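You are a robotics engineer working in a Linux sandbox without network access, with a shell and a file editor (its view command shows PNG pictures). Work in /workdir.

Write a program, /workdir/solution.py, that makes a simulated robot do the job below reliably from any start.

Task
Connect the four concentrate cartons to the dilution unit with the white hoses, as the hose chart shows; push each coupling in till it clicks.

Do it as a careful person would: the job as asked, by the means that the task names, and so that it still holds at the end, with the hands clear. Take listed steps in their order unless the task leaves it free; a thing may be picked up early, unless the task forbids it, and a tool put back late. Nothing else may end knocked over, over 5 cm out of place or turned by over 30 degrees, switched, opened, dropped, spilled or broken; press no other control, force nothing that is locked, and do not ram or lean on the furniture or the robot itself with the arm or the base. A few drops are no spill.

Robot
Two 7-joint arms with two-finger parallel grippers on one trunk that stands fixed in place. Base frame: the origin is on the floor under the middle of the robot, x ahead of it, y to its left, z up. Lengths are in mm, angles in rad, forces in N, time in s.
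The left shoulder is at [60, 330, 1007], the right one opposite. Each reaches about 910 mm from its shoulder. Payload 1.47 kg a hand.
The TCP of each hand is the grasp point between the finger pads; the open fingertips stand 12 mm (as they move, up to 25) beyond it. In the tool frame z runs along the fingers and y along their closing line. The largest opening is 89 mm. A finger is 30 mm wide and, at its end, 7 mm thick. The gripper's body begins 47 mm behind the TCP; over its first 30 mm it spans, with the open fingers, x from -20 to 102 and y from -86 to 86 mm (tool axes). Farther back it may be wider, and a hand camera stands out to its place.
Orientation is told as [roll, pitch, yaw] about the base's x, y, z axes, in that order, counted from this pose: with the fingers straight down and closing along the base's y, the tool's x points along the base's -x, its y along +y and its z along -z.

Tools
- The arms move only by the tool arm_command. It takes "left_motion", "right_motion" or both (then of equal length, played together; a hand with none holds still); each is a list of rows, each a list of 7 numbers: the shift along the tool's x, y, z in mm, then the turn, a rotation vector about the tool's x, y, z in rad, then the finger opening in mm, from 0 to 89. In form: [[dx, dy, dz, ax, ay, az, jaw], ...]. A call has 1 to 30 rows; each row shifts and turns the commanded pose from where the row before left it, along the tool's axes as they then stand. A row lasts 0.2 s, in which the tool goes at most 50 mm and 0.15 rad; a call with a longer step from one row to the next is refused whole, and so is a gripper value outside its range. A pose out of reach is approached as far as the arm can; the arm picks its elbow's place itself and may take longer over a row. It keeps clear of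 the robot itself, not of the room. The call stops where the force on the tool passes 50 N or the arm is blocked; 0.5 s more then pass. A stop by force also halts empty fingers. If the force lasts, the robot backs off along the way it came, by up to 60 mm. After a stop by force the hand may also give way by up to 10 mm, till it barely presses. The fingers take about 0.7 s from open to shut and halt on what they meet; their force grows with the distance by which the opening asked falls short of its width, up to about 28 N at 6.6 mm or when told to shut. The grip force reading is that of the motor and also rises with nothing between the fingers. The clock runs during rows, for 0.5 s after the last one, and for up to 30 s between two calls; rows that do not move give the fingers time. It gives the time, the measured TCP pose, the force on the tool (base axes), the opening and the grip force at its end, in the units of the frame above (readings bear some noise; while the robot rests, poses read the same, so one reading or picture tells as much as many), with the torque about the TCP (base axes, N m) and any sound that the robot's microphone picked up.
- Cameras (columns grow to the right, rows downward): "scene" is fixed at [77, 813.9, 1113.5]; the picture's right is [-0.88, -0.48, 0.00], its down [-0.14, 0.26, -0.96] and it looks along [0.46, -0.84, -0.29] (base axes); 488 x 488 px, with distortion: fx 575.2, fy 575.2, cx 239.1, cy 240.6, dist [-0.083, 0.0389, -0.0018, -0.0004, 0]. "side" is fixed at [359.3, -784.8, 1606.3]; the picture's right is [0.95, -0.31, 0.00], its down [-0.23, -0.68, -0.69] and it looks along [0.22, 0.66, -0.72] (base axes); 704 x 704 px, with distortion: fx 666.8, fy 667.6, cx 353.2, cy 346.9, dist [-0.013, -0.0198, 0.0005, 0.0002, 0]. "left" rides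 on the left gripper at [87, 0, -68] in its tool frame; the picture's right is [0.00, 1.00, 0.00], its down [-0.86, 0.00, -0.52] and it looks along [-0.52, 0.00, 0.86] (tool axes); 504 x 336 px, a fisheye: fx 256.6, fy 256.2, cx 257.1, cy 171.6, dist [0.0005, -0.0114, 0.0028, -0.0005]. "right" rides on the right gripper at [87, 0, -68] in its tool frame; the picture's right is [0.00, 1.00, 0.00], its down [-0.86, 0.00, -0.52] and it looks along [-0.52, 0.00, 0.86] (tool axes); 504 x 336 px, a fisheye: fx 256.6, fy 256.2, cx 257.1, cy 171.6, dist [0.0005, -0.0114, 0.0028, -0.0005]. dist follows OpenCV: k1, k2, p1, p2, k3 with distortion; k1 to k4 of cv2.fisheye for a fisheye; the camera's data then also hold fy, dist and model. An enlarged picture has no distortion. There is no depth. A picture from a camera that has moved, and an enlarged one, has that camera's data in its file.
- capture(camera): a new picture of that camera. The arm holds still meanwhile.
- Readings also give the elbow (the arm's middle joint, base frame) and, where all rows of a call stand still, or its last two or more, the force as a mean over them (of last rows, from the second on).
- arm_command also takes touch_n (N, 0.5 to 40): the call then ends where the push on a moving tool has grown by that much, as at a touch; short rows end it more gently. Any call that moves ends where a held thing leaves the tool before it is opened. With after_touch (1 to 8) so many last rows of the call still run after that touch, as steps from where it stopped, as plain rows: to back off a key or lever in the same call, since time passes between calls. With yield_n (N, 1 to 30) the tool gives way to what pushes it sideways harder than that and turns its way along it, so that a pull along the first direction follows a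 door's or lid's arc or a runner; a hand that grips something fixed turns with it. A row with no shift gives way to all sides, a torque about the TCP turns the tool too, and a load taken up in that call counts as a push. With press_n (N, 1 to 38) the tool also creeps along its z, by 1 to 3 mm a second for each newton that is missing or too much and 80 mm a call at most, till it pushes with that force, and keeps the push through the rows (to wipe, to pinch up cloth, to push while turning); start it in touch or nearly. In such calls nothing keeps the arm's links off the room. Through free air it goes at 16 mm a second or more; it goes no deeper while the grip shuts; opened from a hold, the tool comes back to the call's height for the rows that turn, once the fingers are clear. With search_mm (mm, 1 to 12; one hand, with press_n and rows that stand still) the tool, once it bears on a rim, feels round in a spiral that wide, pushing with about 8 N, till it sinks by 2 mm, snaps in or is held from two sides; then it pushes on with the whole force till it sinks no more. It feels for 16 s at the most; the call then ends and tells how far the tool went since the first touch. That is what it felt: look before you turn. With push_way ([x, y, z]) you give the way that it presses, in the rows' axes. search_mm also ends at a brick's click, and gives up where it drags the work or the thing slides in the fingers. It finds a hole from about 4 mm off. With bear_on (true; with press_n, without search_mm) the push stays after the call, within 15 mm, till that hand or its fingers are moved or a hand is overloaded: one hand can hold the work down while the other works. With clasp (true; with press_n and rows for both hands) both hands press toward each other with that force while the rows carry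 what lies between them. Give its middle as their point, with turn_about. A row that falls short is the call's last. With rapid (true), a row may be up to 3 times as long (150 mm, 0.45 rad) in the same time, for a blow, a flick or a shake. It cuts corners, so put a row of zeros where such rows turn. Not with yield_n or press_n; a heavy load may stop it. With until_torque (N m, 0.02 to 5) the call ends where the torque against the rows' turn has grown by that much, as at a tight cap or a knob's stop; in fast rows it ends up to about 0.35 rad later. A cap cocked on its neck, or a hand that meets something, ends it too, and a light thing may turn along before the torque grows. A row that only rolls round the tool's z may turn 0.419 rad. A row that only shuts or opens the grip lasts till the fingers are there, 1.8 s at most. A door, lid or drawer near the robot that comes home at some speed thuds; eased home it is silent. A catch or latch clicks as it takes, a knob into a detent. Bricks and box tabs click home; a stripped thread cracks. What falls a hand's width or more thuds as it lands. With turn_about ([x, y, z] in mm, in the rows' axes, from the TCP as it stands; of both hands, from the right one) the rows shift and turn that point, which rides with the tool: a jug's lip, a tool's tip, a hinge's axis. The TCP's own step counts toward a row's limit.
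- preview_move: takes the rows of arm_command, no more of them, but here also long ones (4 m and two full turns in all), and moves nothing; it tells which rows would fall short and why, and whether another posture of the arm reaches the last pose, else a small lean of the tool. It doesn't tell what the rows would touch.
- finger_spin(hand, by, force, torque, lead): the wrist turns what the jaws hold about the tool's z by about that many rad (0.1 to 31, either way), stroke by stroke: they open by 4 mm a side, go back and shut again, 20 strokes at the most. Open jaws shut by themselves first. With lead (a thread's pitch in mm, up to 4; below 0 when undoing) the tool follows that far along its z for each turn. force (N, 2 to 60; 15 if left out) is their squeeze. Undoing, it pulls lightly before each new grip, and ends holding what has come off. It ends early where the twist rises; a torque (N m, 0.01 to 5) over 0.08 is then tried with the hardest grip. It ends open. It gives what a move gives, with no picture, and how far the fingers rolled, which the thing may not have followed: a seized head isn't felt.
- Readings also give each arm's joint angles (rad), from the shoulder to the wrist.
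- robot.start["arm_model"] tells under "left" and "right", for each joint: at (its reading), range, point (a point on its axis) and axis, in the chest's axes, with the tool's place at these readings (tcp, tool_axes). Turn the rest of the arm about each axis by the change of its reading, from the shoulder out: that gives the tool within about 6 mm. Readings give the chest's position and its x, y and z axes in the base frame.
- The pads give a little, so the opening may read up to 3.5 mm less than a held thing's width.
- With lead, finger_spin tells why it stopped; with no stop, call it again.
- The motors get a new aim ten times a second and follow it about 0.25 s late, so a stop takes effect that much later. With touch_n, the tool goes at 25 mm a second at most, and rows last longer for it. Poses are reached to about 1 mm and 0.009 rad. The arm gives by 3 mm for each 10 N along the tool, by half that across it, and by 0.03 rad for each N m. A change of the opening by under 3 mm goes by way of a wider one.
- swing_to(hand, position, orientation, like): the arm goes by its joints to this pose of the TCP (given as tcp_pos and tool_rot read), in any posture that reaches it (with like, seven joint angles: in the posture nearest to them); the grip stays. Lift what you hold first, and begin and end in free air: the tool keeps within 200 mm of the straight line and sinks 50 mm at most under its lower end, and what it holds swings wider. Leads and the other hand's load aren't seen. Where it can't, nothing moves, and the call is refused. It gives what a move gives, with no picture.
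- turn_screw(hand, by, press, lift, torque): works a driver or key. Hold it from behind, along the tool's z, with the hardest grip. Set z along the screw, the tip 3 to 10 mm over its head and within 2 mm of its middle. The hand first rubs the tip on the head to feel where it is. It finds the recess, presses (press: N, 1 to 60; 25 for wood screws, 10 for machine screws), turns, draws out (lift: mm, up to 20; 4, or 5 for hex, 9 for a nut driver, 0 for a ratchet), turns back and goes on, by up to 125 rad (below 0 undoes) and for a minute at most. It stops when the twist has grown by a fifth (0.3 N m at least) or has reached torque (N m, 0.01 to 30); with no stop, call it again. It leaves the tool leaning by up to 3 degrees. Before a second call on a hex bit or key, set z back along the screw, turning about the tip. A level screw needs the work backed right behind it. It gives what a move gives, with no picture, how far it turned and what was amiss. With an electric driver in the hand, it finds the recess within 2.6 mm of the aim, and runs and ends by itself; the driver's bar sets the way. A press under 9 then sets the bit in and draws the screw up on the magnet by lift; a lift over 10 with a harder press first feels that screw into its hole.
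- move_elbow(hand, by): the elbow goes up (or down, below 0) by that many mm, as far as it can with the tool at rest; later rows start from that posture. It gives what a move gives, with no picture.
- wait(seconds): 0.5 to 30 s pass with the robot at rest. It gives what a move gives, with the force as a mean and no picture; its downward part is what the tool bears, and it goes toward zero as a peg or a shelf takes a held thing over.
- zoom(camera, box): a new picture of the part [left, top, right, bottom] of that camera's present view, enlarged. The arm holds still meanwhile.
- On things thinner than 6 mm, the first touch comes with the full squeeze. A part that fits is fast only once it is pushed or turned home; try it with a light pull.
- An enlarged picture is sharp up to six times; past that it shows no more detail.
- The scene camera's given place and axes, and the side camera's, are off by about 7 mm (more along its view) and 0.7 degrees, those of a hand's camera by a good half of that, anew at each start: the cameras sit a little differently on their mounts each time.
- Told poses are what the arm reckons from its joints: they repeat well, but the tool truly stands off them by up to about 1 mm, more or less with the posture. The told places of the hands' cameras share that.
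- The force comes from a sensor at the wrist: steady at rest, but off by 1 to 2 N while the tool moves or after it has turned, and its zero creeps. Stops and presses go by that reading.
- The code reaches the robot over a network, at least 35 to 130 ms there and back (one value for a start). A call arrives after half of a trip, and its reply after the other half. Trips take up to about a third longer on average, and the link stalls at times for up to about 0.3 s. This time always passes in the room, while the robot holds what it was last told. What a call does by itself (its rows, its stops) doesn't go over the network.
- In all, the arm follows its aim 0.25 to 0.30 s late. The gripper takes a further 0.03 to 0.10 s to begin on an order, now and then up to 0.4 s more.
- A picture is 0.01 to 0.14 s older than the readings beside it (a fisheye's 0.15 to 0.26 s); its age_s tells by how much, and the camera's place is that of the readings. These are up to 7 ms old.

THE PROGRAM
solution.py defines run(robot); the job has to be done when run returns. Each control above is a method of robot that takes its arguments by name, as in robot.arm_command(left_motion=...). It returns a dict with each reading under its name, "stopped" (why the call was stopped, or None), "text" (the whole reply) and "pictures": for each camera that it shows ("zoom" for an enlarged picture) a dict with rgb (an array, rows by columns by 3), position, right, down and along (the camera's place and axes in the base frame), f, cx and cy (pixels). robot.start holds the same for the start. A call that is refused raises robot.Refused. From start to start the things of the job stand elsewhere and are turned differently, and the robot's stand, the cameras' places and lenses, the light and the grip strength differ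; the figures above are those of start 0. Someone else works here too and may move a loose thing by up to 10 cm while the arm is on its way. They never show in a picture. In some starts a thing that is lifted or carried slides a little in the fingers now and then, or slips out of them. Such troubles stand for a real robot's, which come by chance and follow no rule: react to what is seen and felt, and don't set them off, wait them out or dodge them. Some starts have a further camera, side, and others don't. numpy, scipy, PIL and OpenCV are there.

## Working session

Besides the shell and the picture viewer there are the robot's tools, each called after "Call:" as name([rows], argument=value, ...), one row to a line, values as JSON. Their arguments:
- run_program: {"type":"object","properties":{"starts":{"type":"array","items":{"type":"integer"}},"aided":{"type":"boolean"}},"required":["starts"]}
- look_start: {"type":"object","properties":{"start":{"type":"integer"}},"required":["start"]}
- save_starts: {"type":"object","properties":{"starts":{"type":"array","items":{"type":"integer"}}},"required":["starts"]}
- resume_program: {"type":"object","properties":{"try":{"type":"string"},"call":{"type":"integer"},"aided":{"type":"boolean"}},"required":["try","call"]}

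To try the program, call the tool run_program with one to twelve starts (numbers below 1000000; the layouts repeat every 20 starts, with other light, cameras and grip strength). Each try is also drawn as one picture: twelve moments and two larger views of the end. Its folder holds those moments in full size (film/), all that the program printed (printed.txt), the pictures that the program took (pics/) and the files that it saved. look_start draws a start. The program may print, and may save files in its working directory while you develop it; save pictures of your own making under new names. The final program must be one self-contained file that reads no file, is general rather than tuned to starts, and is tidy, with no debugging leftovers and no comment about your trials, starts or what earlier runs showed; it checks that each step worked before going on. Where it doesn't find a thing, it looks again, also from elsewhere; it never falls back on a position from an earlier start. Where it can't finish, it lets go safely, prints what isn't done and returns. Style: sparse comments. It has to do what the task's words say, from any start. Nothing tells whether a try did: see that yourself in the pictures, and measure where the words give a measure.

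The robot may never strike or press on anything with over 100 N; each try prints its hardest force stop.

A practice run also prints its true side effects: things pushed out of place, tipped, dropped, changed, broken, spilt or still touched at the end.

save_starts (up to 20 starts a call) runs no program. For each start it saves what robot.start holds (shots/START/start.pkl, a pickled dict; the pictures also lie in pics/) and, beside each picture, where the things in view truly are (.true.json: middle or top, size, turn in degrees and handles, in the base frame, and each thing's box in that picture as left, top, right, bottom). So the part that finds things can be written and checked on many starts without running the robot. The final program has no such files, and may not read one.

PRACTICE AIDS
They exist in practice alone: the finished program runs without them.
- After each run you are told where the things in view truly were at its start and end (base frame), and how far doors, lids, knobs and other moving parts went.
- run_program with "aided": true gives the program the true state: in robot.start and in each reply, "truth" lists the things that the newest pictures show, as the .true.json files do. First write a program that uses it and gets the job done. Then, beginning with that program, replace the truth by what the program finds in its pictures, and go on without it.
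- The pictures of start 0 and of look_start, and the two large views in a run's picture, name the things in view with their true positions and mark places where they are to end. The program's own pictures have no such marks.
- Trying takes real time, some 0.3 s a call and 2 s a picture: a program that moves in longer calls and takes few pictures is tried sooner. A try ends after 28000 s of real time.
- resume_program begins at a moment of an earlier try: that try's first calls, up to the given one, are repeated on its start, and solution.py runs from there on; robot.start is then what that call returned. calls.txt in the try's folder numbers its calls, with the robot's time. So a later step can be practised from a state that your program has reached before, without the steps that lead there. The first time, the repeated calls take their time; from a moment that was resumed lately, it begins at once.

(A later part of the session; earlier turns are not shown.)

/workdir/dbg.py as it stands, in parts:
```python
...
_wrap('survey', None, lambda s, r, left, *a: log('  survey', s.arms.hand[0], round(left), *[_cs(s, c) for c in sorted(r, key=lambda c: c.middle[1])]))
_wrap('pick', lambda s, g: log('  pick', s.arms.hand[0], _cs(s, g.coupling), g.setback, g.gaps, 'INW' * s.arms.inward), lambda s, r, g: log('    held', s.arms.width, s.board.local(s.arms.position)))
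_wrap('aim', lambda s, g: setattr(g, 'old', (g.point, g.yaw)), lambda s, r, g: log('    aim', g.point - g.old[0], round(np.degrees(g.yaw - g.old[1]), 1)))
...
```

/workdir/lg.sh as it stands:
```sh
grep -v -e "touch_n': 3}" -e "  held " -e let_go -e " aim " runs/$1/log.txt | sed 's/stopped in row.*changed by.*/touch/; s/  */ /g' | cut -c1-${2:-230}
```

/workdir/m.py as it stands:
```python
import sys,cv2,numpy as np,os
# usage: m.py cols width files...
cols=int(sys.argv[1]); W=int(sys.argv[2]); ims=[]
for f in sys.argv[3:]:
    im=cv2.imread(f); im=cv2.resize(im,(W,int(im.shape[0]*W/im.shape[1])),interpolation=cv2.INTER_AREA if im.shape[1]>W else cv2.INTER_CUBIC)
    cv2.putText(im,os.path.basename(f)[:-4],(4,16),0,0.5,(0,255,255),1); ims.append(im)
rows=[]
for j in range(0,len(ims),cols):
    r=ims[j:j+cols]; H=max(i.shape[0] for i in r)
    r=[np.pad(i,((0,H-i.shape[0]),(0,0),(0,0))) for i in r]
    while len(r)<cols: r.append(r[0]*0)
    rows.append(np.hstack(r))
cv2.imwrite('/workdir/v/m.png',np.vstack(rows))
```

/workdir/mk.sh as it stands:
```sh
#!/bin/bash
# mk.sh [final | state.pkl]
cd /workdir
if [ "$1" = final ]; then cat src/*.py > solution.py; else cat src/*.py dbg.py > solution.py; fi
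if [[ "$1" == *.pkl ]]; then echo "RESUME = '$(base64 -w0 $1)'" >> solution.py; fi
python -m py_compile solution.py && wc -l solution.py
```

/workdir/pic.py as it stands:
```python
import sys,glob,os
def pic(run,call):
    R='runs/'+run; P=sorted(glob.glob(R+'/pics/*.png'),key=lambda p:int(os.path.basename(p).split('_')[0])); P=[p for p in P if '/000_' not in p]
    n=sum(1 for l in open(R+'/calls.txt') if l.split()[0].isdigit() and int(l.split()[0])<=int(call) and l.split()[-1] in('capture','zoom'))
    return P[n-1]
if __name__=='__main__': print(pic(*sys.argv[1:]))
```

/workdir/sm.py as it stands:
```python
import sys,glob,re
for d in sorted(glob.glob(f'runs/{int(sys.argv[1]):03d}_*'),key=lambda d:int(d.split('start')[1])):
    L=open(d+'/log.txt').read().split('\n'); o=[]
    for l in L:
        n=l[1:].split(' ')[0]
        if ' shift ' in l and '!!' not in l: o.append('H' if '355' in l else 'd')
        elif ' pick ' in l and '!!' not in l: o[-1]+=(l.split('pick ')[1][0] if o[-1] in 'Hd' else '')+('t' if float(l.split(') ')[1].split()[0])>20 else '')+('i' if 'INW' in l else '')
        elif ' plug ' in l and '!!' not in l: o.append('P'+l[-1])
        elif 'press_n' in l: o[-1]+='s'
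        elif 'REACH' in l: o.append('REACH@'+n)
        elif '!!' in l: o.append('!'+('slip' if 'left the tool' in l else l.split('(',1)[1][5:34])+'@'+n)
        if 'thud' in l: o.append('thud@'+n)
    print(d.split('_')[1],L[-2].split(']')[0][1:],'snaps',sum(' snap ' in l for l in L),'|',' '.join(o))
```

```bash
cd /workdir && ./lg.sh 022_start22 170 | head -50; ./mk.sh runs/017_start24/state_311.pkl; echo "STOP_AFTER=(1,4)" >> solution.py
```

```text
[3 356s] ring 1.0
[3 356s] pitch 0.47
[5 360s] touching [ 34. -25. 67.8]
[6 360s] cmd r {'touch_n': 5} [ 32.7 -24.8 68.2] F [-0.7, -0.2, 0.6] w 14.8 touch
[7 361s] cmd r {'press_n': 26, 'search_mm': 7} [ 27.7 -27. 70.7] F [-7.3, 9.0, -6.2] w 14.8 None
[8 379s] cmd r {'press_n': 26, 'search_mm': 11} [ 22.3 -27.5 68.5] F [-6.4, 3.4, 3.7] w 14.8 None
[9 395s] cmd r {'touch_n': 4} [ 37.9 -30.7 68.3] F [0.6, -0.3, 0.8] w 14.8 None
[9 398s] !! the coupling did not click
[14 405s] STEP (1, 4) [1, 2, 5, 6, 7]
[19 409s] survey r 146 (74,-53,-29° 0.81 ?)
[20 409s] plug 4
[20 409s] pick r (74,-53,-29° 0.81 ?) 8.0 [6.5 6.5] 
[30 426s] ring 1.1
[30 426s] pitch 0.07
[31 428s] touching [ 36.4 -24.9 76.7]
[32 428s] cmd r {'touch_n': 5} [ 33.5 -25.7 77.2] F [0.3, -1.6, -0.2] w 14.8 touch
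[33 430s] cmd r {'press_n': 26, 'search_mm': 7} [ 18.9 -25.7 77.1] F [-2.4, -0.7, 0.1] w 14.8 snap stopped in row 6 (right hand): it sank and bears again, or is held fro
[36 440s] END [1, 2, 4, 5, 6, 7]
1294 solution.py
```

Call:
resume_program(try="017_start24", call=311)

```text
start 24: the program ran to its end; ended at 521 s after 24 calls; force stops 0; side effects: none; picture: runs/023_start24/film.png
truly, at the start (base frame, mm): white suction hose middle [582.0, 350.0, 734.0]; orange hose coupling middle [678.0, 299.0, 737.0], turned -106.0 degrees; orange hose coupling middle [668.0, 262.0, 737.0], turned -106.0 degrees; white suction hose middle [421.0, 309.0, 734.0]; orange hose coupling middle [533.0, 355.0, 737.0], turned -80.0 degrees; orange hose coupling middle [543.0, 318.0, 737.0], turned -76.0 degrees; white suction hose middle [356.0, 241.0, 731.0]; orange hose coupling middle [473.0, 232.0, 738.0], turned 90.0 degrees; orange hose coupling middle [469.0, 209.0, 739.0], turned 70.0 degrees; white suction hose middle [455.0, 174.0, 734.0]; orange hose coupling middle [574.0, 197.0, 737.0], turned -88.0 degrees; orange hose coupling middle [575.0, 158.0, 737.0], turned -88.0 degrees; yellow concentrate carton middle [700.0, 6.0, 813.0], turned -90.0 degrees; red concentrate carton middle [700.0, 102.0, 813.0], turned -90.0 degrees; blue spray button middle [670.0, 200.0, 837.0], slid to -0.0 (shut 0.0, open 5.0); dilution unit middle [700.0, -160.0, 834.0], turned -90.0 degrees
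truly, at the end (base frame, mm): white suction hose middle [537.0, -79.0, 769.0]; orange hose coupling middle [643.0, 6.0, 785.0], turned -89.0 degrees; orange hose coupling middle [643.0, -186.0, 785.0], turned -91.0 degrees; white suction hose middle [421.0, 309.0, 734.0]; orange hose coupling middle [533.0, 355.0, 738.0], turned -80.0 degrees; orange hose coupling middle [543.0, 318.0, 737.0], turned -76.0 degrees; white suction hose middle [544.0, -205.0, 767.0]; orange hose coupling middle [643.0, -326.0, 786.0], turned 88.0 degrees; orange hose coupling middle [643.0, -83.0, 786.0], turned 92.0 degrees; white suction hose middle [535.0, -331.0, 761.0]; orange hose coupling middle [643.0, -239.0, 786.0], turned -89.0 degrees; orange hose coupling middle [643.0, -422.0, 786.0], turned -91.0 degrees; white spray button middle [662.0, -605.0, 839.0], slid to -0.0 (shut 0.0, open 5.0); white spray head middle [662.0, -605.0, 807.0], turned 70.0 degrees
truly, parts that move: blue spray button slides from 0 (shut) to 5 (open) mm: -0 at the start, -0 to -0 on the way, -0 at the end; white spray button slides from 0 (shut) to 5 (open) mm: -0 at the start, -0 to -0 on the way, -0 at the end
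Giving up: dev stop
Not connected: carton 1 and inlet B
plugged 6
```

```bash
cd /workdir && ./lg.sh 023_start24 170 | head -50
```

```text
[1 489s] STEP (1, 4) [1, 2, 5, 6, 7]
[6 493s] survey r 146 (60,85,-23° 0.84 ?)
[7 493s] plug 4
[7 493s] pick r (60,85,-23° 0.84 ?) 13.0 [6.5 6.5] 
[17 508s] ring 1.9
[17 508s] pitch 0.03
[18 510s] touching [ 42.9 -24.1 75.9]
[19 510s] cmd r {'touch_n': 5} [ 36.5 -25.5 75.7] F [3.3, 0.5, -1.8] w 14.7 touch
[20 512s] cmd r {'press_n': 26} [ 27.8 -25.5 74.2] F [-23.0, -4.2, 7.5] w 14.7 snap None
[24 521s] END [1, 2, 4, 5, 6, 7]
```

```bash
cd /workdir && sed -i "s/elif 'press_n' in l: o\[-1\]+='s'/elif 'search_mm' in l: o[-1]+='s'\n        elif \"touch_n': 4\" in l: o[-1]+='?'/" sm.py && sed -i "s/g.setback, g.gaps, 'INW'/g.setback, g.gaps, 'ss%.0f' % np.linalg.norm(g.sidestep), 'INW'/" dbg.py && ./mk.sh
```

```text
1293 solution.py
```

Call:
run_program(starts=[14,16,19,20,27,41,44,46])

```text
start 14: the program ran to its end; ended at 667 s after 380 calls; force stops 0; side effects: none; picture: runs/024_start14/film.png
truly, at the start (base frame, mm): white suction hose middle [465.0, 260.0, 734.0]; orange hose coupling middle [584.0, 285.0, 737.0], turned -87.0 degrees; orange hose coupling middle [586.0, 246.0, 737.0], turned -87.0 degrees; white suction hose middle [391.0, 162.0, 734.0]; orange hose coupling middle [508.0, 193.0, 737.0], turned -84.0 degrees; orange hose coupling middle [512.0, 154.0, 737.0], turned -84.0 degrees; white suction hose middle [586.0, 138.0, 734.0]; orange hose coupling middle [707.0, 141.0, 737.0], turned -125.0 degrees; orange hose coupling middle [685.0, 109.0, 737.0], turned -125.0 degrees; white suction hose middle [387.0, 1.0, 733.0]; orange hose coupling middle [503.0, 38.0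, 737.0], turned -81.0 degrees; orange hose coupling middle [508.0, -1.0, 737.0], turned -81.0 degrees; blue spray button middle [670.0, 50.0, 837.0], slid to -0.0 (shut 0.0, open 5.0); blue spray head middle [670.0, 50.0, 805.0], turned 0.0 degrees; sponge middle [690.0, 220.0, 746.0]; blue-topped spray bottle middle [670.0, 50.0, 776.0], turned 0.0 degrees
truly, at the end (base frame, mm): white suction hose middle [541.0, -168.0, 773.0]; orange hose coupling middle [644.0, -48.0, 786.0], turned -89.0 degrees; orange hose coupling middle [644.0, -284.0, 786.0], turned -91.0 degrees; white suction hose middle [537.0, -241.0, 761.0]; orange hose coupling middle [644.0, -144.0, 786.0], turned -90.0 degrees; orange hose coupling middle [644.0, -336.0, 786.0], turned -91.0 degrees; white suction hose middle [546.0, -346.0, 770.0]; orange hose coupling middle [643.0, -476.0, 786.0], turned 89.0 degrees; orange hose coupling middle [644.0, -233.0, 786.0], turned 92.0 degrees; white suction hose middle [535.0, -481.0, 762.0]; orange hose coupling middle [644.0, -388.0, 786.0], turned -89.0 degrees; orange hose coupling middle [643.0, -572.0, 786.0], turned -91.0 degrees
truly, parts that move: blue spray button slides from 0 (shut) to 5 (open) mm: -0 at the start, -0 to -0 on the way, -0 at the end; dip tube of the white head turns from -32 (shut) to 32 (open) degrees: -0.1 at the start, -0.1 to -0.1 on the way, -0.1 at the end; white spray button slides from 0 (shut) to 5 (open) mm: -0 at the start, -0 to -0 on the way, -0 at the end; dip tube of the blue head turns from -32 (shut) to 32 (open) degrees: -0.1 at the start, -0.1 to -0.1 on the way, -0.1 at the end
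plugged 8

start 16: the program ran to its end; ended at 639 s after 387 calls; force stops 0; side effects: none; picture: runs/024_start16/film.png
truly, at the start (base frame, mm): white suction hose middle [494.0, 266.0, 734.0]; orange hose coupling middle [615.0, 275.0, 737.0], turned -95.0 degrees; orange hose coupling middle [612.0, 236.0, 737.0], turned -95.0 degrees; white suction hose middle [614.0, 138.0, 734.0]; orange hose coupling middle [725.0, 140.0, 737.0], turned -79.0 degrees; orange hose coupling middle [732.0, 101.0, 737.0], turned -79.0 degrees; white suction hose middle [483.0, 129.0, 734.0]; orange hose coupling middle [604.0, 120.0, 737.0], turned -102.0 degrees; orange hose coupling middle [595.0, 82.0, 737.0], turned -103.0 degrees; white suction hose middle [489.0, 50.0, 734.0]; orange hose coupling middle [609.0, 30.0, 737.0], turned -109.0 degrees; orange hose coupling middle [596.0, -6.0, 737.0], turned -108.0 degrees
truly, at the end (base frame, mm): white suction hose middle [592.0, -167.0, 768.0]; orange hose coupling middle [693.0, -48.0, 786.0], turned -90.0 degrees; orange hose coupling middle [694.0, -284.0, 786.0], turned -90.0 degrees; white suction hose middle [588.0, -235.0, 765.0]; orange hose coupling middle [693.0, -144.0, 786.0], turned -89.0 degrees; orange hose coupling middle [694.0, -336.0, 786.0], turned -90.0 degrees; white suction hose middle [593.0, -355.0, 764.0]; orange hose coupling middle [693.0, -233.0, 786.0], turned -88.0 degrees; orange hose coupling middle [693.0, -475.0, 786.0], turned -92.0 degrees; white suction hose middle [585.0, -481.0, 760.0]; orange hose coupling middle [693.0, -389.0, 785.0], turned -89.0 degrees; orange hose coupling middle [693.0, -572.0, 786.0], turned -91.0 degrees
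truly, parts that move: blue spray button slides from 0 (shut) to 5 (open) mm: -0 at the start, -0 to -0 on the way, -0 at the end; dip tube of the white head turns from -32 (shut) to 32 (open) degrees: -0.1 at the start, -0.1 to -0.1 on the way, -0.1 at the end; white spray button slides from 0 (shut) to 5 (open) mm: -0 at the start, -0 to -0 on the way, -0 at the end; dip tube of the blue head turns from -32 (shut) to 32 (open) degrees: -0.1 at the start, -0.1 to -0.1 on the way, -0.1 at the end
plugged 8

start 19: the program ran to its end; ended at 563 s after 346 calls; force stops 0; side effects: none; picture: runs/024_start19/film.png
truly, at the start (base frame, mm): white suction hose middle [361.0, 266.0, 734.0]; orange hose coupling middle [481.0, 281.0, 737.0], turned -92.0 degrees; orange hose coupling middle [480.0, 242.0, 737.0], turned -92.0 degrees; white suction hose middle [377.0, 182.0, 734.0]; orange hose coupling middle [497.0, 205.0, 737.0], turned -88.0 degrees; orange hose coupling middle [498.0, 166.0, 737.0], turned -88.0 degrees; white suction hose middle [410.0, 81.0, 734.0]; orange hose coupling middle [523.0, 126.0, 737.0], turned -77.0 degrees; orange hose coupling middle [532.0, 88.0, 737.0], turned -77.0 degrees; white suction hose middle [369.0, 19.0, 734.0]; orange hose coupling middle [489.0, 41.0, 737.0], turned -88.0 degrees; orange hose coupling middle [490.0, 2.0, 737.0], turned -88.0 degrees; blue spray button middle [620.0, 50.0, 837.0], slid to -0.0 (shut 0.0, open 5.0); blue spray head middle [620.0, 50.0, 805.0], turned 0.0 degrees; yellow concentrate carton middle [650.0, -144.0, 813.0], turned -90.0 degrees; red concentrate carton middle [650.0, -48.0, 813.0], turned -90.0 degrees
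truly, at the end (base frame, mm): white suction hose middle [492.0, -167.0, 770.0]; orange hose coupling middle [594.0, -48.0, 786.0], turned -90.0 degrees; orange hose coupling middle [594.0, -284.0, 786.0], turned -91.0 degrees; white suction hose middle [486.0, -240.0, 764.0]; orange hose coupling middle [594.0, -144.0, 786.0], turned -90.0 degrees; orange hose coupling middle [594.0, -336.0, 785.0], turned -91.0 degrees; white suction hose middle [494.0, -354.0, 765.0]; orange hose coupling middle [594.0, -232.0, 786.0], turned -89.0 degrees; orange hose coupling middle [594.0, -475.0, 786.0], turned -92.0 degrees; white suction hose middle [485.0, -480.0, 760.0]; orange hose coupling middle [594.0, -388.0, 786.0], turned -89.0 degrees; orange hose coupling middle [593.0, -572.0, 785.0], turned -91.0 degrees; green concentrate carton middle [651.0, -476.0, 813.0], turned -90.0 degrees; blue concentrate carton middle [651.0, -572.0, 813.0], turned -90.0 degrees
truly, parts that move: blue spray button slides from 0 (shut) to 5 (open) mm: -0 at the start, -0 to -0 on the way, -0 at the end; dip tube of the white head turns from -32 (shut) to 32 (open) degrees: -0.1 at the start, -0.1 to -0.1 on the way, -0.1 at the end; white spray button slides from 0 (shut) to 5 (open) mm: -0 at the start, -0 to -0 on the way, -0 at the end; dip tube of the blue head turns from -32 (shut) to 32 (open) degrees: -0.1 at the start, -0.1 to -0.1 on the way, -0.1 at the end
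plugged 8

start 20: the program ran to its end; ended at 603 s after 364 calls; force stops 0; side effects: none; picture: runs/024_start20/film.png
truly, at the start (base frame, mm): white suction hose middle [380.0, 335.0, 733.0]; orange hose coupling middle [498.0, 365.0, 737.0], turned -85.0 degrees; orange hose coupling middle [501.0, 326.0, 737.0], turned -85.0 degrees; white suction hose middle [476.0, 239.0, 737.0]; orange hose coupling middle [575.0, 300.0, 739.0], turned 130.0 degrees; orange hose coupling middle [591.0, 272.0, 738.0], turned 102.0 degrees; white suction hose middle [461.0, 202.0, 735.0]; orange hose coupling middle [580.0, 208.0, 738.0], turned -97.0 degrees; orange hose coupling middle [580.0, 174.0, 737.0], turned -93.0 degrees; white suction hose middle [468.0, 73.0, 734.0]; orange hose coupling middle [580.0, 119.0, 737.0], turned -77.0 degrees; orange hose coupling middle [589.0, 81.0, 737.0], turned -77.0 degrees; yellow concentrate carton middle [700.0, -44.0, 813.0], turned -90.0 degrees; red concentrate carton middle [700.0, 52.0, 813.0], turned -90.0 degrees; dilution unit middle [700.0, -210.0, 834.0], turned -90.0 degrees; blue spray button middle [670.0, 150.0, 837.0], slid to -0.0 (shut 0.0, open 5.0)
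truly, at the end (base frame, mm): white suction hose middle [541.0, -67.0, 772.0]; orange hose coupling middle [644.0, 52.0, 786.0], turned -89.0 degrees; orange hose coupling middle [644.0, -184.0, 786.0], turned -91.0 degrees; white suction hose middle [535.0, -141.0, 764.0]; orange hose coupling middle [643.0, -44.0, 785.0], turned -89.0 degrees; orange hose coupling middle [644.0, -236.0, 786.0], turned -91.0 degrees; white suction hose middle [545.0, -254.0, 767.0]; orange hose coupling middle [644.0, -375.0, 786.0], turned 88.0 degrees; orange hose coupling middle [644.0, -133.0, 786.0], turned 92.0 degrees; white suction hose middle [535.0, -380.0, 761.0]; orange hose coupling middle [644.0, -289.0, 786.0], turned -89.0 degrees; orange hose coupling middle [644.0, -472.0, 786.0], turned -91.0 degrees
truly, parts that move: blue spray button slides from 0 (shut) to 5 (open) mm: -0 at the start, -0 to -0 on the way, -0 at the end; dip tube of the white head turns from -32 (shut) to 32 (open) degrees: -0.1 at the start, -0.1 to -0.1 on the way, -0.1 at the end; white spray button slides from 0 (shut) to 5 (open) mm: -0 at the start, -0 to -0 on the way, -0 at the end; dip tube of the blue head turns from -32 (shut) to 32 (open) degrees: -0.1 at the start, -0.1 to -0.1 on the way, -0.1 at the end
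plugged 8

start 27: the program ran to its end; ended at 733 s after 397 calls; force stops 0; side effects: none; picture: runs/024_start27/film.png
truly, at the start (base frame, mm): white suction hose middle [447.0, 280.0, 733.0]; orange hose coupling middle [569.0, 276.0, 737.0], turned -101.0 degrees; orange hose coupling middle [561.0, 238.0, 737.0], turned -101.0 degrees; white suction hose middle [644.0, 134.0, 735.0]; orange hose coupling middle [745.0, 142.0, 737.0], turned -65.0 degrees; orange hose coupling middle [761.0, 107.0, 737.0], turned -65.0 degrees; white suction hose middle [529.0, 89.0, 734.0]; orange hose coupling middle [647.0, 118.0, 737.0], turned -86.0 degrees; orange hose coupling middle [650.0, 79.0, 737.0], turned -85.0 degrees; white suction hose middle [438.0, 35.0, 733.0]; orange hose coupling middle [560.0, 40.0, 737.0], turned -97.0 degrees; orange hose coupling middle [555.0, 1.0, 737.0], turned -97.0 degrees; yellow concentrate carton middle [750.0, -144.0, 813.0], turned -90.0 degrees; red concentrate carton middle [750.0, -48.0, 813.0], turned -90.0 degrees; blue spray button middle [720.0, 50.0, 837.0], slid to -0.0 (shut 0.0, open 5.0); blue spray head middle [720.0, 50.0, 805.0], turned 0.0 degrees
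truly, at the end (base frame, mm): white suction hose middle [592.0, -168.0, 771.0]; orange hose coupling middle [694.0, -49.0, 786.0], turned -90.0 degrees; orange hose coupling middle [694.0, -284.0, 786.0], turned -90.0 degrees; white suction hose middle [591.0, -227.0, 768.0]; orange hose coupling middle [694.0, -145.0, 786.0], turned -88.0 degrees; orange hose coupling middle [693.0, -336.0, 785.0], turned -90.0 degrees; white suction hose middle [596.0, -355.0, 765.0]; orange hose coupling middle [694.0, -476.0, 786.0], turned 89.0 degrees; orange hose coupling middle [694.0, -233.0, 785.0], turned 92.0 degrees; white suction hose middle [586.0, -480.0, 761.0]; orange hose coupling middle [694.0, -389.0, 786.0], turned -89.0 degrees; orange hose coupling middle [694.0, -572.0, 786.0], turned -91.0 degrees
truly, parts that move: blue spray button slides from 0 (shut) to 5 (open) mm: -0 at the start, -0 to -0 on the way, -0 at the end; dip tube of the white head turns from -32 (shut) to 32 (open) degrees: -0.1 at the start, -0.1 to -0.1 on the way, -0.1 at the end; white spray button slides from 0 (shut) to 5 (open) mm: -0 at the start, -0 to -0 on the way, -0 at the end; dip tube of the blue head turns from -32 (shut) to 32 (open) degrees: -0.1 at the start, -0.1 to -0.1 on the way, -0.1 at the end
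plugged 8

start 41: the program ran to its end; ended at 628 s after 372 calls; force stops 0; side effects: none; picture: runs/024_start41/film.png
truly, at the start (base frame, mm): white suction hose middle [427.0, 356.0, 733.0]; orange hose coupling middle [542.0, 316.0, 737.0], turned -118.0 degrees; orange hose coupling middle [523.0, 282.0, 738.0], turned -118.0 degrees; white suction hose middle [575.0, 181.0, 734.0]; orange hose coupling middle [697.0, 184.0, 737.0], turned -98.0 degrees; orange hose coupling middle [692.0, 145.0, 737.0], turned -98.0 degrees; white suction hose middle [395.0, 151.0, 735.0]; orange hose coupling middle [517.0, 141.0, 737.0], turned -104.0 degrees; orange hose coupling middle [503.0, 93.0, 738.0], turned -109.0 degrees; white suction hose middle [475.0, 95.0, 734.0]; orange hose coupling middle [594.0, 72.0, 737.0], turned -110.0 degrees; orange hose coupling middle [581.0, 35.0, 737.0], turned -111.0 degrees; blue spray button middle [670.0, 100.0, 837.0], slid to -0.0 (shut 0.0, open 5.0); blue spray head middle [670.0, 100.0, 805.0], turned 0.0 degrees; blue-topped spray bottle middle [670.0, 100.0, 776.0], turned 0.0 degrees; yellow concentrate carton middle [700.0, -94.0, 813.0], turned -90.0 degrees
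truly, at the end (base frame, mm): white suction hose middle [541.0, -118.0, 770.0]; orange hose coupling middle [644.0, 1.0, 785.0], turned -88.0 degrees; orange hose coupling middle [644.0, -234.0, 785.0], turned -91.0 degrees; white suction hose middle [537.0, -189.0, 767.0]; orange hose coupling middle [644.0, -286.0, 786.0], turned 89.0 degrees; orange hose coupling middle [644.0, -94.0, 786.0], turned 91.0 degrees; white suction hose middle [543.0, -305.0, 767.0]; orange hose coupling middle [644.0, -183.0, 786.0], turned -88.0 degrees; orange hose coupling middle [644.0, -425.0, 786.0], turned -92.0 degrees; white suction hose middle [536.0, -430.0, 763.0]; orange hose coupling middle [644.0, -522.0, 785.0], turned 89.0 degrees; orange hose coupling middle [644.0, -339.0, 785.0], turned 91.0 degrees
truly, parts that move: blue spray button slides from 0 (shut) to 5 (open) mm: -0 at the start, -0 to -0 on the way, -0 at the end; dip tube of the white head turns from -32 (shut) to 32 (open) degrees: -0.1 at the start, -0.1 to -0.1 on the way, -0.1 at the end; white spray button slides from 0 (shut) to 5 (open) mm: -0 at the start, -0 to -0 on the way, -0 at the end; dip tube of the blue head turns from -32 (shut) to 32 (open) degrees: -0.1 at the start, -0.1 to -0.1 on the way, -0.1 at the end
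plugged 8

start 44: the program ran to its end; ended at 1719 s after 1293 calls; force stops 0; side effects: none; picture: runs/024_start44/film.png
truly, at the start (base frame, mm): white suction hose middle [582.0, 350.0, 734.0]; orange hose coupling middle [678.0, 299.0, 737.0], turned -106.0 degrees; orange hose coupling middle [668.0, 262.0, 737.0], turned -106.0 degrees; white suction hose middle [421.0, 309.0, 734.0]; orange hose coupling middle [533.0, 355.0, 737.0], turned -80.0 degrees; orange hose coupling middle [543.0, 318.0, 737.0], turned -76.0 degrees; white suction hose middle [356.0, 241.0, 731.0]; orange hose coupling middle [473.0, 232.0, 738.0], turned 90.0 degrees; orange hose coupling middle [469.0, 209.0, 739.0], turned 70.0 degrees; white suction hose middle [455.0, 174.0, 734.0]; orange hose coupling middle [574.0, 197.0, 737.0], turned -88.0 degrees; orange hose coupling middle [575.0, 158.0, 737.0], turned -88.0 degrees; yellow concentrate carton middle [700.0, 6.0, 813.0], turned -90.0 degrees; red concentrate carton middle [700.0, 102.0, 813.0], turned -90.0 degrees; dilution unit middle [700.0, -160.0, 834.0], turned -90.0 degrees; blue spray button middle [670.0, 200.0, 837.0], slid to -0.0 (shut 0.0, open 5.0)
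truly, at the end (base frame, mm): white suction hose middle [488.0, 36.0, 735.0]; orange hose coupling middle [595.0, -18.0, 738.0], turned 54.0 degrees; orange hose coupling middle [604.0, 71.0, 738.0], turned 67.0 degrees; white suction hose middle [421.0, 309.0, 734.0]; orange hose coupling middle [533.0, 354.0, 737.0], turned -80.0 degrees; orange hose coupling middle [543.0, 318.0, 737.0], turned -76.0 degrees; white suction hose middle [543.0, -205.0, 772.0]; orange hose coupling middle [644.0, -326.0, 786.0], turned 89.0 degrees; orange hose coupling middle [643.0, -83.0, 786.0], turned 92.0 degrees; white suction hose middle [535.0, -331.0, 760.0]; orange hose coupling middle [643.0, -239.0, 785.0], turned -89.0 degrees; orange hose coupling middle [643.0, -422.0, 785.0], turned -91.0 degrees; white spray button middle [662.0, -605.0, 839.0], slid to -0.0 (shut 0.0, open 5.0); white spray head middle [662.0, -605.0, 807.0], turned 70.0 degrees
truly, parts that move: blue spray button slides from 0 (shut) to 5 (open) mm: -0 at the start, -0 to -0 on the way, -0 at the end; white spray button slides from 0 (shut) to 5 (open) mm: -0 at the start, -0 to -0 on the way, -0 at the end; dip tube of the blue head turns from -32 (shut) to 32 (open) degrees: -0.1 at the start, -0.1 to -0.1 on the way, -0.1 at the end; dip tube of the white head turns from -32 (shut) to 32 (open) degrees: -0.1 at the start, -0.1 to -0.1 on the way, -0.1 at the end
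Giving up: a hose could not be connected
Not connected: carton 2 and inlet C
Not connected: carton 1 and inlet B
plugged 5

start 46: the program ran to its end; ended at 1062 s after 961 calls; force stops 0; side effects: none; picture: runs/024_start46/film.png
truly, at the start (base frame, mm): white suction hose middle [367.0, 267.0, 737.0]; orange hose coupling middle [451.0, 348.0, 739.0], turned 139.0 degrees; orange hose coupling middle [475.0, 316.0, 738.0], turned 110.0 degrees; white suction hose middle [408.0, 210.0, 734.0]; orange hose coupling middle [526.0, 217.0, 737.0], turned -96.0 degrees; orange hose coupling middle [530.0, 195.0, 737.0], turned -90.0 degrees; white suction hose middle [360.0, 103.0, 736.0]; orange hose coupling middle [463.0, 164.0, 738.0], turned -66.0 degrees; orange hose coupling middle [476.0, 139.0, 738.0], turned -67.0 degrees; white suction hose middle [428.0, 74.0, 735.0]; orange hose coupling middle [549.0, 86.0, 738.0], turned -94.0 degrees; orange hose coupling middle [546.0, 42.0, 738.0], turned -96.0 degrees; yellow concentrate carton middle [649.0, -113.0, 813.0], turned -91.0 degrees; red concentrate carton middle [651.0, -17.0, 813.0], turned -91.0 degrees; dilution unit middle [645.0, -279.0, 834.0], turned -91.0 degrees; blue spray button middle [620.0, 100.0, 837.0], slid to -0.0 (shut 0.0, open 5.0)
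truly, at the end (base frame, mm): white suction hose middle [367.0, 267.0, 737.0]; orange hose coupling middle [451.0, 348.0, 739.0], turned 139.0 degrees; orange hose coupling middle [475.0, 316.0, 738.0], turned 110.0 degrees; white suction hose middle [408.0, 210.0, 734.0]; orange hose coupling middle [526.0, 217.0, 737.0], turned -96.0 degrees; orange hose coupling middle [530.0, 195.0, 737.0], turned -90.0 degrees; white suction hose middle [333.0, 35.0, 734.0]; orange hose coupling middle [438.0, 90.0, 739.0], turned 121.0 degrees; orange hose coupling middle [450.0, 51.0, 738.0], turned 92.0 degrees; white suction hose middle [417.0, -373.0, 734.0]; orange hose coupling middle [544.0, -329.0, 738.0], turned -79.0 degrees; orange hose coupling middle [529.0, -401.0, 738.0], turned -94.0 degrees; green concentrate carton middle [641.0, -445.0, 813.0], turned -91.0 degrees; blue concentrate carton middle [638.0, -541.0, 813.0], turned -91.0 degrees; white spray button middle [612.0, -705.0, 839.0], slid to -0.0 (shut 0.0, open 5.0)
truly, parts that move: blue spray button slides from 0 (shut) to 5 (open) mm: -0 at the start, -0 to -0 on the way, -0 at the end; white spray button slides from 0 (shut) to 5 (open) mm: -0 at the start, -0 to -0 on the way, -0 at the end
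Giving up: a hose could not be connected
Not connected: inlet D and carton 4
Not connected: inlet A and carton 3
Not connected: carton 2 and inlet C
Not connected: carton 1 and inlet B
plugged 1
```

```bash
cd /workdir; python sm.py 24
```

```text
start14 380 667s snaps 8 | REACH@35 dr P5i P7i Hlt Hrt dri P2is P6 dr P1i P4 dl P0 P3
start16 387 639s snaps 8 | REACH@34 dr P5i P7i dr P2i P6 Hlt dr P1i drt !fingers did not get down to t@270 drt P4s REACH@314 dl REACH@334 P0 P3
start19 346 563s snaps 8 | REACH@35 dr P5is P7i dr P2is P6 dr P1 !slip@225 P1s P4 dr P0s P3
start20 364 603s snaps 8 | dr P5i P7s Hlt drt P2s drt P6s dlt P1 P4 dl P0s P3s
start27 397 733s snaps 8 | REACH@34 dr P5is P7i Hlt drt P2is P6s Hlt dl REACH@251 dr P1i P4 dl P0s P3s
start41 372 628s snaps 8 | Hlt drt P5i P7 drt P2i P6 Hlt drt P1s P4 dl P0 P3s
start44 1293 1719s snaps 5 | dr P5i P7 Hlt drt P2 P6s Hlti dr P1s d !and can take hold of the hose@270 drt !fingers did not get down to t@283 drt !fingers did not get down to t@296 drt !fingers did not get down to t@310 drt !hose's free end does not show@379 !hose's free end does not show@423 !hose's free end does not show@467 !hose's free end does not show@510 !hose's free end does not show@553 !hose's free end does not show@597 !hose's free end does not show@640 !hose's free end does not show@684 !hose's free end does not show@728 !hose's free end does not show@771 !hose's free end does not show@814 !hose's free end does not show@858 !hose's free end does not show@901 !hose's free end does not show@944 !hose's free end does not show@988 !hose's free end does not show@1032 !hose's free end does not show@1075 !hose's free end does not show@1119 !hose's free end does not show@1162 !hose's free end does not show@1205 !hose's free end does not show@1249 !hose's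 free end does not show@1292
start46 961 1062s snaps 1 | Hrt P5is P7 !fingers did not close on the @104 P7 !fingers did not close on the @121 drt !fingers did not close on the @138 drt !hose is not where it was')@149 drt !fingers did not get down to t@163 drt !fingers did not get down to t@176 drt drt !fingers did not close on the @211 drt !hose is not where it was')@223 drt !fingers did not get down to t@236 drt !hose's free end does not show@297 !hose's free end does not show@339 !hose's free end does not show@380 !hose's free end does not show@421 !hose's free end does not show@463 !hose's free end does not show@504 !hose's free end does not show@545 !hose's free end does not show@587 !hose's free end does not show@628 !hose's free end does not show@669 !hose's free end does not show@711 !hose's free end does not show@752 !hose's free end does not show@793 !hose's free end does not show@835 !hose's free end does not show@876 !hose's free end does not show@917 !hose's free end does not show@959
```

```bash
cd /workdir && ./lg.sh 024_start44 150 | sed -n '/^\[23[0-9] /,/^\[34[0-9] /p' | cut -c1-150 | head -56; echo; ./lg.sh 024_start46 150 | sed -n '/^\[5[0-9] /,/^\[26[0-9] /p' | grep -v -e STEP -e shift | head -60
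```

```text
[50 69s] pick r (63,320,-4° 0.86 R) 135.5 [6.5 6.5] ss0 
[69 103s] survey r -30 (96,-137,-16° 0.85 R) (100,-79,19° 0.85 L)
[72 113s] plug 5
[72 113s] pick r (100,-79,19° 0.85 L) 8.0 [6.5 6.5] ss0 INW
[82 129s] ring 0.4
[82 129s] pitch 0.08
[84 132s] touching [ 36.4 -77.6 74.7]
[85 132s] cmd r {'touch_n': 5} [ 32.9 -76.4 74.1] F [2.4, 0.8, -0.7] w 14.8 touch
[86 134s] cmd r {'press_n': 26, 'search_mm': 7} [ 22.8 -76.7 75.1] F [0.3, 0.1, -2.0] w 14.8 snap stopped in row 6 (right hand): it sank and bears aga
[95 158s] survey r -98 (52,-169,-53° 0.84 ?)
[96 158s] plug 7
[96 158s] pick r (52,-169,-53° 0.84 ?) 13.0 [6.5 6.5] ss0 
[104 170s] !! pick Trouble('the fingers did not close on the part alone')
[112 178s] survey r -98 (53,-171,-55° 0.89 ?)
[113 178s] plug 7
[113 178s] pick r (53,-171,-55° 0.89 ?) 13.0 [6.5 6.5] ss0 
[121 190s] !! pick Trouble('the fingers did not close on the part alone')
[129 198s] survey r -98 (54,-172,-54° 0.77 ?)
[130 198s] pick r (54,-172,-54° 0.77 ?) 45.5 [6.5 6.5] ss0 
[138 211s] !! pick Trouble('the fingers did not close on the part alone')
[145 218s] survey r -98 (58,-175,-57° 0.85 ?)
[146 218s] pick r (58,-175,-57° 0.85 ?) 75.5 [6.5 6.5] ss0 
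[156 228s] survey r -98 (59,-175,-58° 0.89 ?)
[157 228s] pick r (59,-175,-58° 0.89 ?) 145.5 [6.5 6.5] ss0 
[163 239s] !! pick Trouble('the fingers did not get down to the table')
[170 245s] survey r -98 (59,-177,-53° 0.84 ?)
[171 245s] pick r (59,-177,-53° 0.84 ?) 165.5 [6.5 6.5] ss0 
[176 255s] !! pick Trouble('the fingers did not get down to the table')
[183 261s] survey r -98 (55,-176,-55° 0.89 ?)
[184 261s] pick r (55,-176,-55° 0.89 ?) 45.5 [6.5 6.5] ss0 
[202 290s] survey r -98 (36,-155,-45° 0.87 ?)
[203 290s] pick r (36,-155,-45° 0.87 ?) 45.5 [6.5 6.5] ss0 
[211 304s] !! pick Trouble('the fingers did not close on the part alone')
[219 311s] survey r -98 (39,-156,-47° 0.91 ?)
[220 311s] pick r (39,-156,-47° 0.91 ?) 75.5 [6.5 6.5] ss6 
[230 322s] survey r -98 (38,-158,-46° 0.79 ?)
[231 322s] pick r (38,-158,-46° 0.79 ?) 145.5 [6.5 6.5] ss0 
[236 332s] !! pick Trouble('the fingers did not get down to the table')
[243 338s] survey r -98 (43,-162,-49° 0.85 ?)
[244 338s] pick r (43,-162,-49° 0.85 ?) 175.5 [6.5 6.5] ss0 
[252 350s] cmd r {} [ 237.4 -120.7 39.2] F [-0.3, -0.6, -0.3] w 4.4 pop None
[262 369s] survey r -98 (67,-124,-1° 0.88 R) (54,-51,14° 0.87 L)
```

```bash
cd /workdir && awk -F'[][ ]' '$2>=236 && $2<=340' runs/024_start44/log.txt | sed 's/stopped in row.*changed by.*/touch/; s/  */ /g' | cut -c1-130 | grep -v STEP; echo;  awk -F'[][ ]' '$2>=96 && $2<=140' runs/024_start46/log.txt | sed 's/stopped in row.*changed by.*/touch/; s/  */ /g' | cut -c1-130 | grep -v -e STEP -e survey; python m.py 3 600 runs/024_start46/sv_069.png runs/024_start46/sv_095.png $(python pic.py 024_start46 100) runs/024_start44/sv_2[3-7]*.png
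```

```text
[236 408s] held 14.8 [111.4 307.4 28.9]
[237 413s] let_go [102.6 123.9 42.4] 14.8
[238 413s] cmd r {'touch_n': 3} [102.7 123.8 29.2] F [0.1, 0.0, 0.1] w 14.8 None
[247 424s] survey r 214 (85,126,-0° 0.83 R) (161,238,39° 0.77 L) (112,480,14° 0.85 R) (122,515,10° 0.85 L)
[248 424s] plug 1
[248 424s] pick r (161,238,39° 0.77 L) 8.0 [6.5 6.5] ss0 
[251 432s] aim [-1. -1.3 0. ] -1.1
[253 434s] cmd r {'touch_n': 3} [171.9 229.3 27.4] F [0.0, -0.4, 0.4] w 27.6 touch
[255 439s] held 14.8 [171.5 228.3 28.5]
[258 443s] ring -0.1
[258 443s] pitch 0.07
[261 448s] touching [ 36.4 165.9 76.8]
[262 448s] cmd r {'touch_n': 5} [ 36. 165.7 75.8] F [-0.9, 0.4, -0.1] w 14.8 touch
[263 450s] cmd r {'press_n': 26, 'search_mm': 7} [ 19.5 166.4 79.1] F [-2.3, 0.2, -1.4] w 14.8 snap stopped in row 6 (right hand):
[270 462s] survey r 146 (51,149,163° 0.66 ?)
[270 462s] shift []
[270 462s] !! shift Trouble('no hand can take hold of the hose')
[270 462s] let_go [204. 145.6 420.1] 88.8
[275 466s] survey r 146 (49,149,-25° 0.81 ?)
[275 466s] shift [(208, 14.0)]
[276 466s] pick r (49,149,-25° 0.81 ?) 105.5 [6.5 6.5] ss0 
[279 471s] aim [ 0.5 -6. 0. ] 0.0
[283 476s] cmd r {'touch_n': 3} [148.7 135.6 30.5] F [0.0, -0.2, 1.0] w 18.4 touch
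[283 478s] !! pick Trouble('the fingers did not get down to the table')
[283 478s] let_go [148.7 135.6 30.5] 18.4
[290 485s] survey r 146 (38,174,7° 0.84 ?)
[290 485s] shift [(124, 14.0)]
[291 485s] pick r (38,174,7° 0.84 ?) 95.5 [6.5 6.5] ss0 
[294 490s] aim [-3.1 2.5 0. ] 0.0
[296 492s] cmd r {'touch_n': 3} [121.6 134.3 39.8] F [1.1, 0.6, 2.1] w 18.8 touch
[296 494s] !! pick Trouble('the fingers did not get down to the table')
[296 494s] let_go [121.6 134.3 39.8] 18.8
[304 502s] survey r 146 (40,174,8° 0.82 ?)
[304 502s] shift [(124, 14.0)]
[305 502s] pick r (40,174,8° 0.82 ?) 125.5 [6.5 6.5] ss0 
[308 508s] aim [-0.9 0.5 0. ] 0.0
[310 510s] cmd r {'touch_n': 3} [135.9 108.1 31.3] F [0.4, -0.2, 1.9] w 18.8 touch
[310 512s] !! pick Trouble('the fingers did not get down to the table')
[310 512s] let_go [135.9 108.1 31.3] 18.8
[318 522s] survey r 146
[323 525s] survey r 14 (40,175,11° 0.70 ?)
[323 525s] shift [(208, 14.0)]
[324 525s] pick r (40,175,11° 0.70 ?) 145.5 [6.5 6.5] ss0 
[327 530s] aim [ 1.2 -2.7 0. ] 0.0
[329 532s] cmd r {'touch_n': 3} [164.5 104.7 25.2] F [0.3, 0.2, 0.4] w 18.8 touch
[331 538s] held 4.4 [164.6 104.7 26.3]
[332 538s] cmd r {} [207.5 208.2 39.5] F [-0.2, 0.1, 0.0] w 4.4 pop None
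[332 541s] let_go [207.5 208.2 39.5] 4.4
[333 541s] cmd r {'touch_n': 3} [207.4 208.4 29.1] F [-0.3, -0.1, -0.1] w 4.4 None

[96 158s] plug 7
[96 158s] pick r (52,-169,-53° 0.84 ?) 13.0 [6.5 6.5] ss0 
[99 163s] aim [-3.1 -1.7 0. ] 1.5
[101 165s] cmd r {'touch_n': 3} [ 65. -157.3 25.2] F [-0.1, 0.1, 0.4] w 27.6 None
[104 170s] !! pick Trouble('the fingers did not close on the part alone')
[104 170s] let_go [ 65.3 -157.5 26.4] 27.6
[113 178s] plug 7
[113 178s] pick r (53,-171,-55° 0.89 ?) 13.0 [6.5 6.5] ss0 
[116 182s] aim [-4. -1.9 0. ] 3.3
[118 184s] cmd r {'touch_n': 3} [ 66.9 -158. 25.4] F [0.2, 0.0, 0.3] w 27.6 None
[121 190s] !! pick Trouble('the fingers did not close on the part alone')
[121 190s] let_go [ 67. -158. 26.4] 27.6
[129 198s] shift [(-120, 14.0)]
[130 198s] pick r (54,-172,-54° 0.77 ?) 45.5 [6.5 6.5] ss0 
[133 203s] aim [-5. -3.4 0. ] 0.0
[135 205s] cmd r {'touch_n': 3} [ 85.2 -139.1 22.9] F [0.3, -0.2, 0.2] w 18.5 touch
[138 211s] !! pick Trouble('the fingers did not close on the part alone')
[138 211s] let_go [ 85.5 -139.1 24.1] 18.7
```

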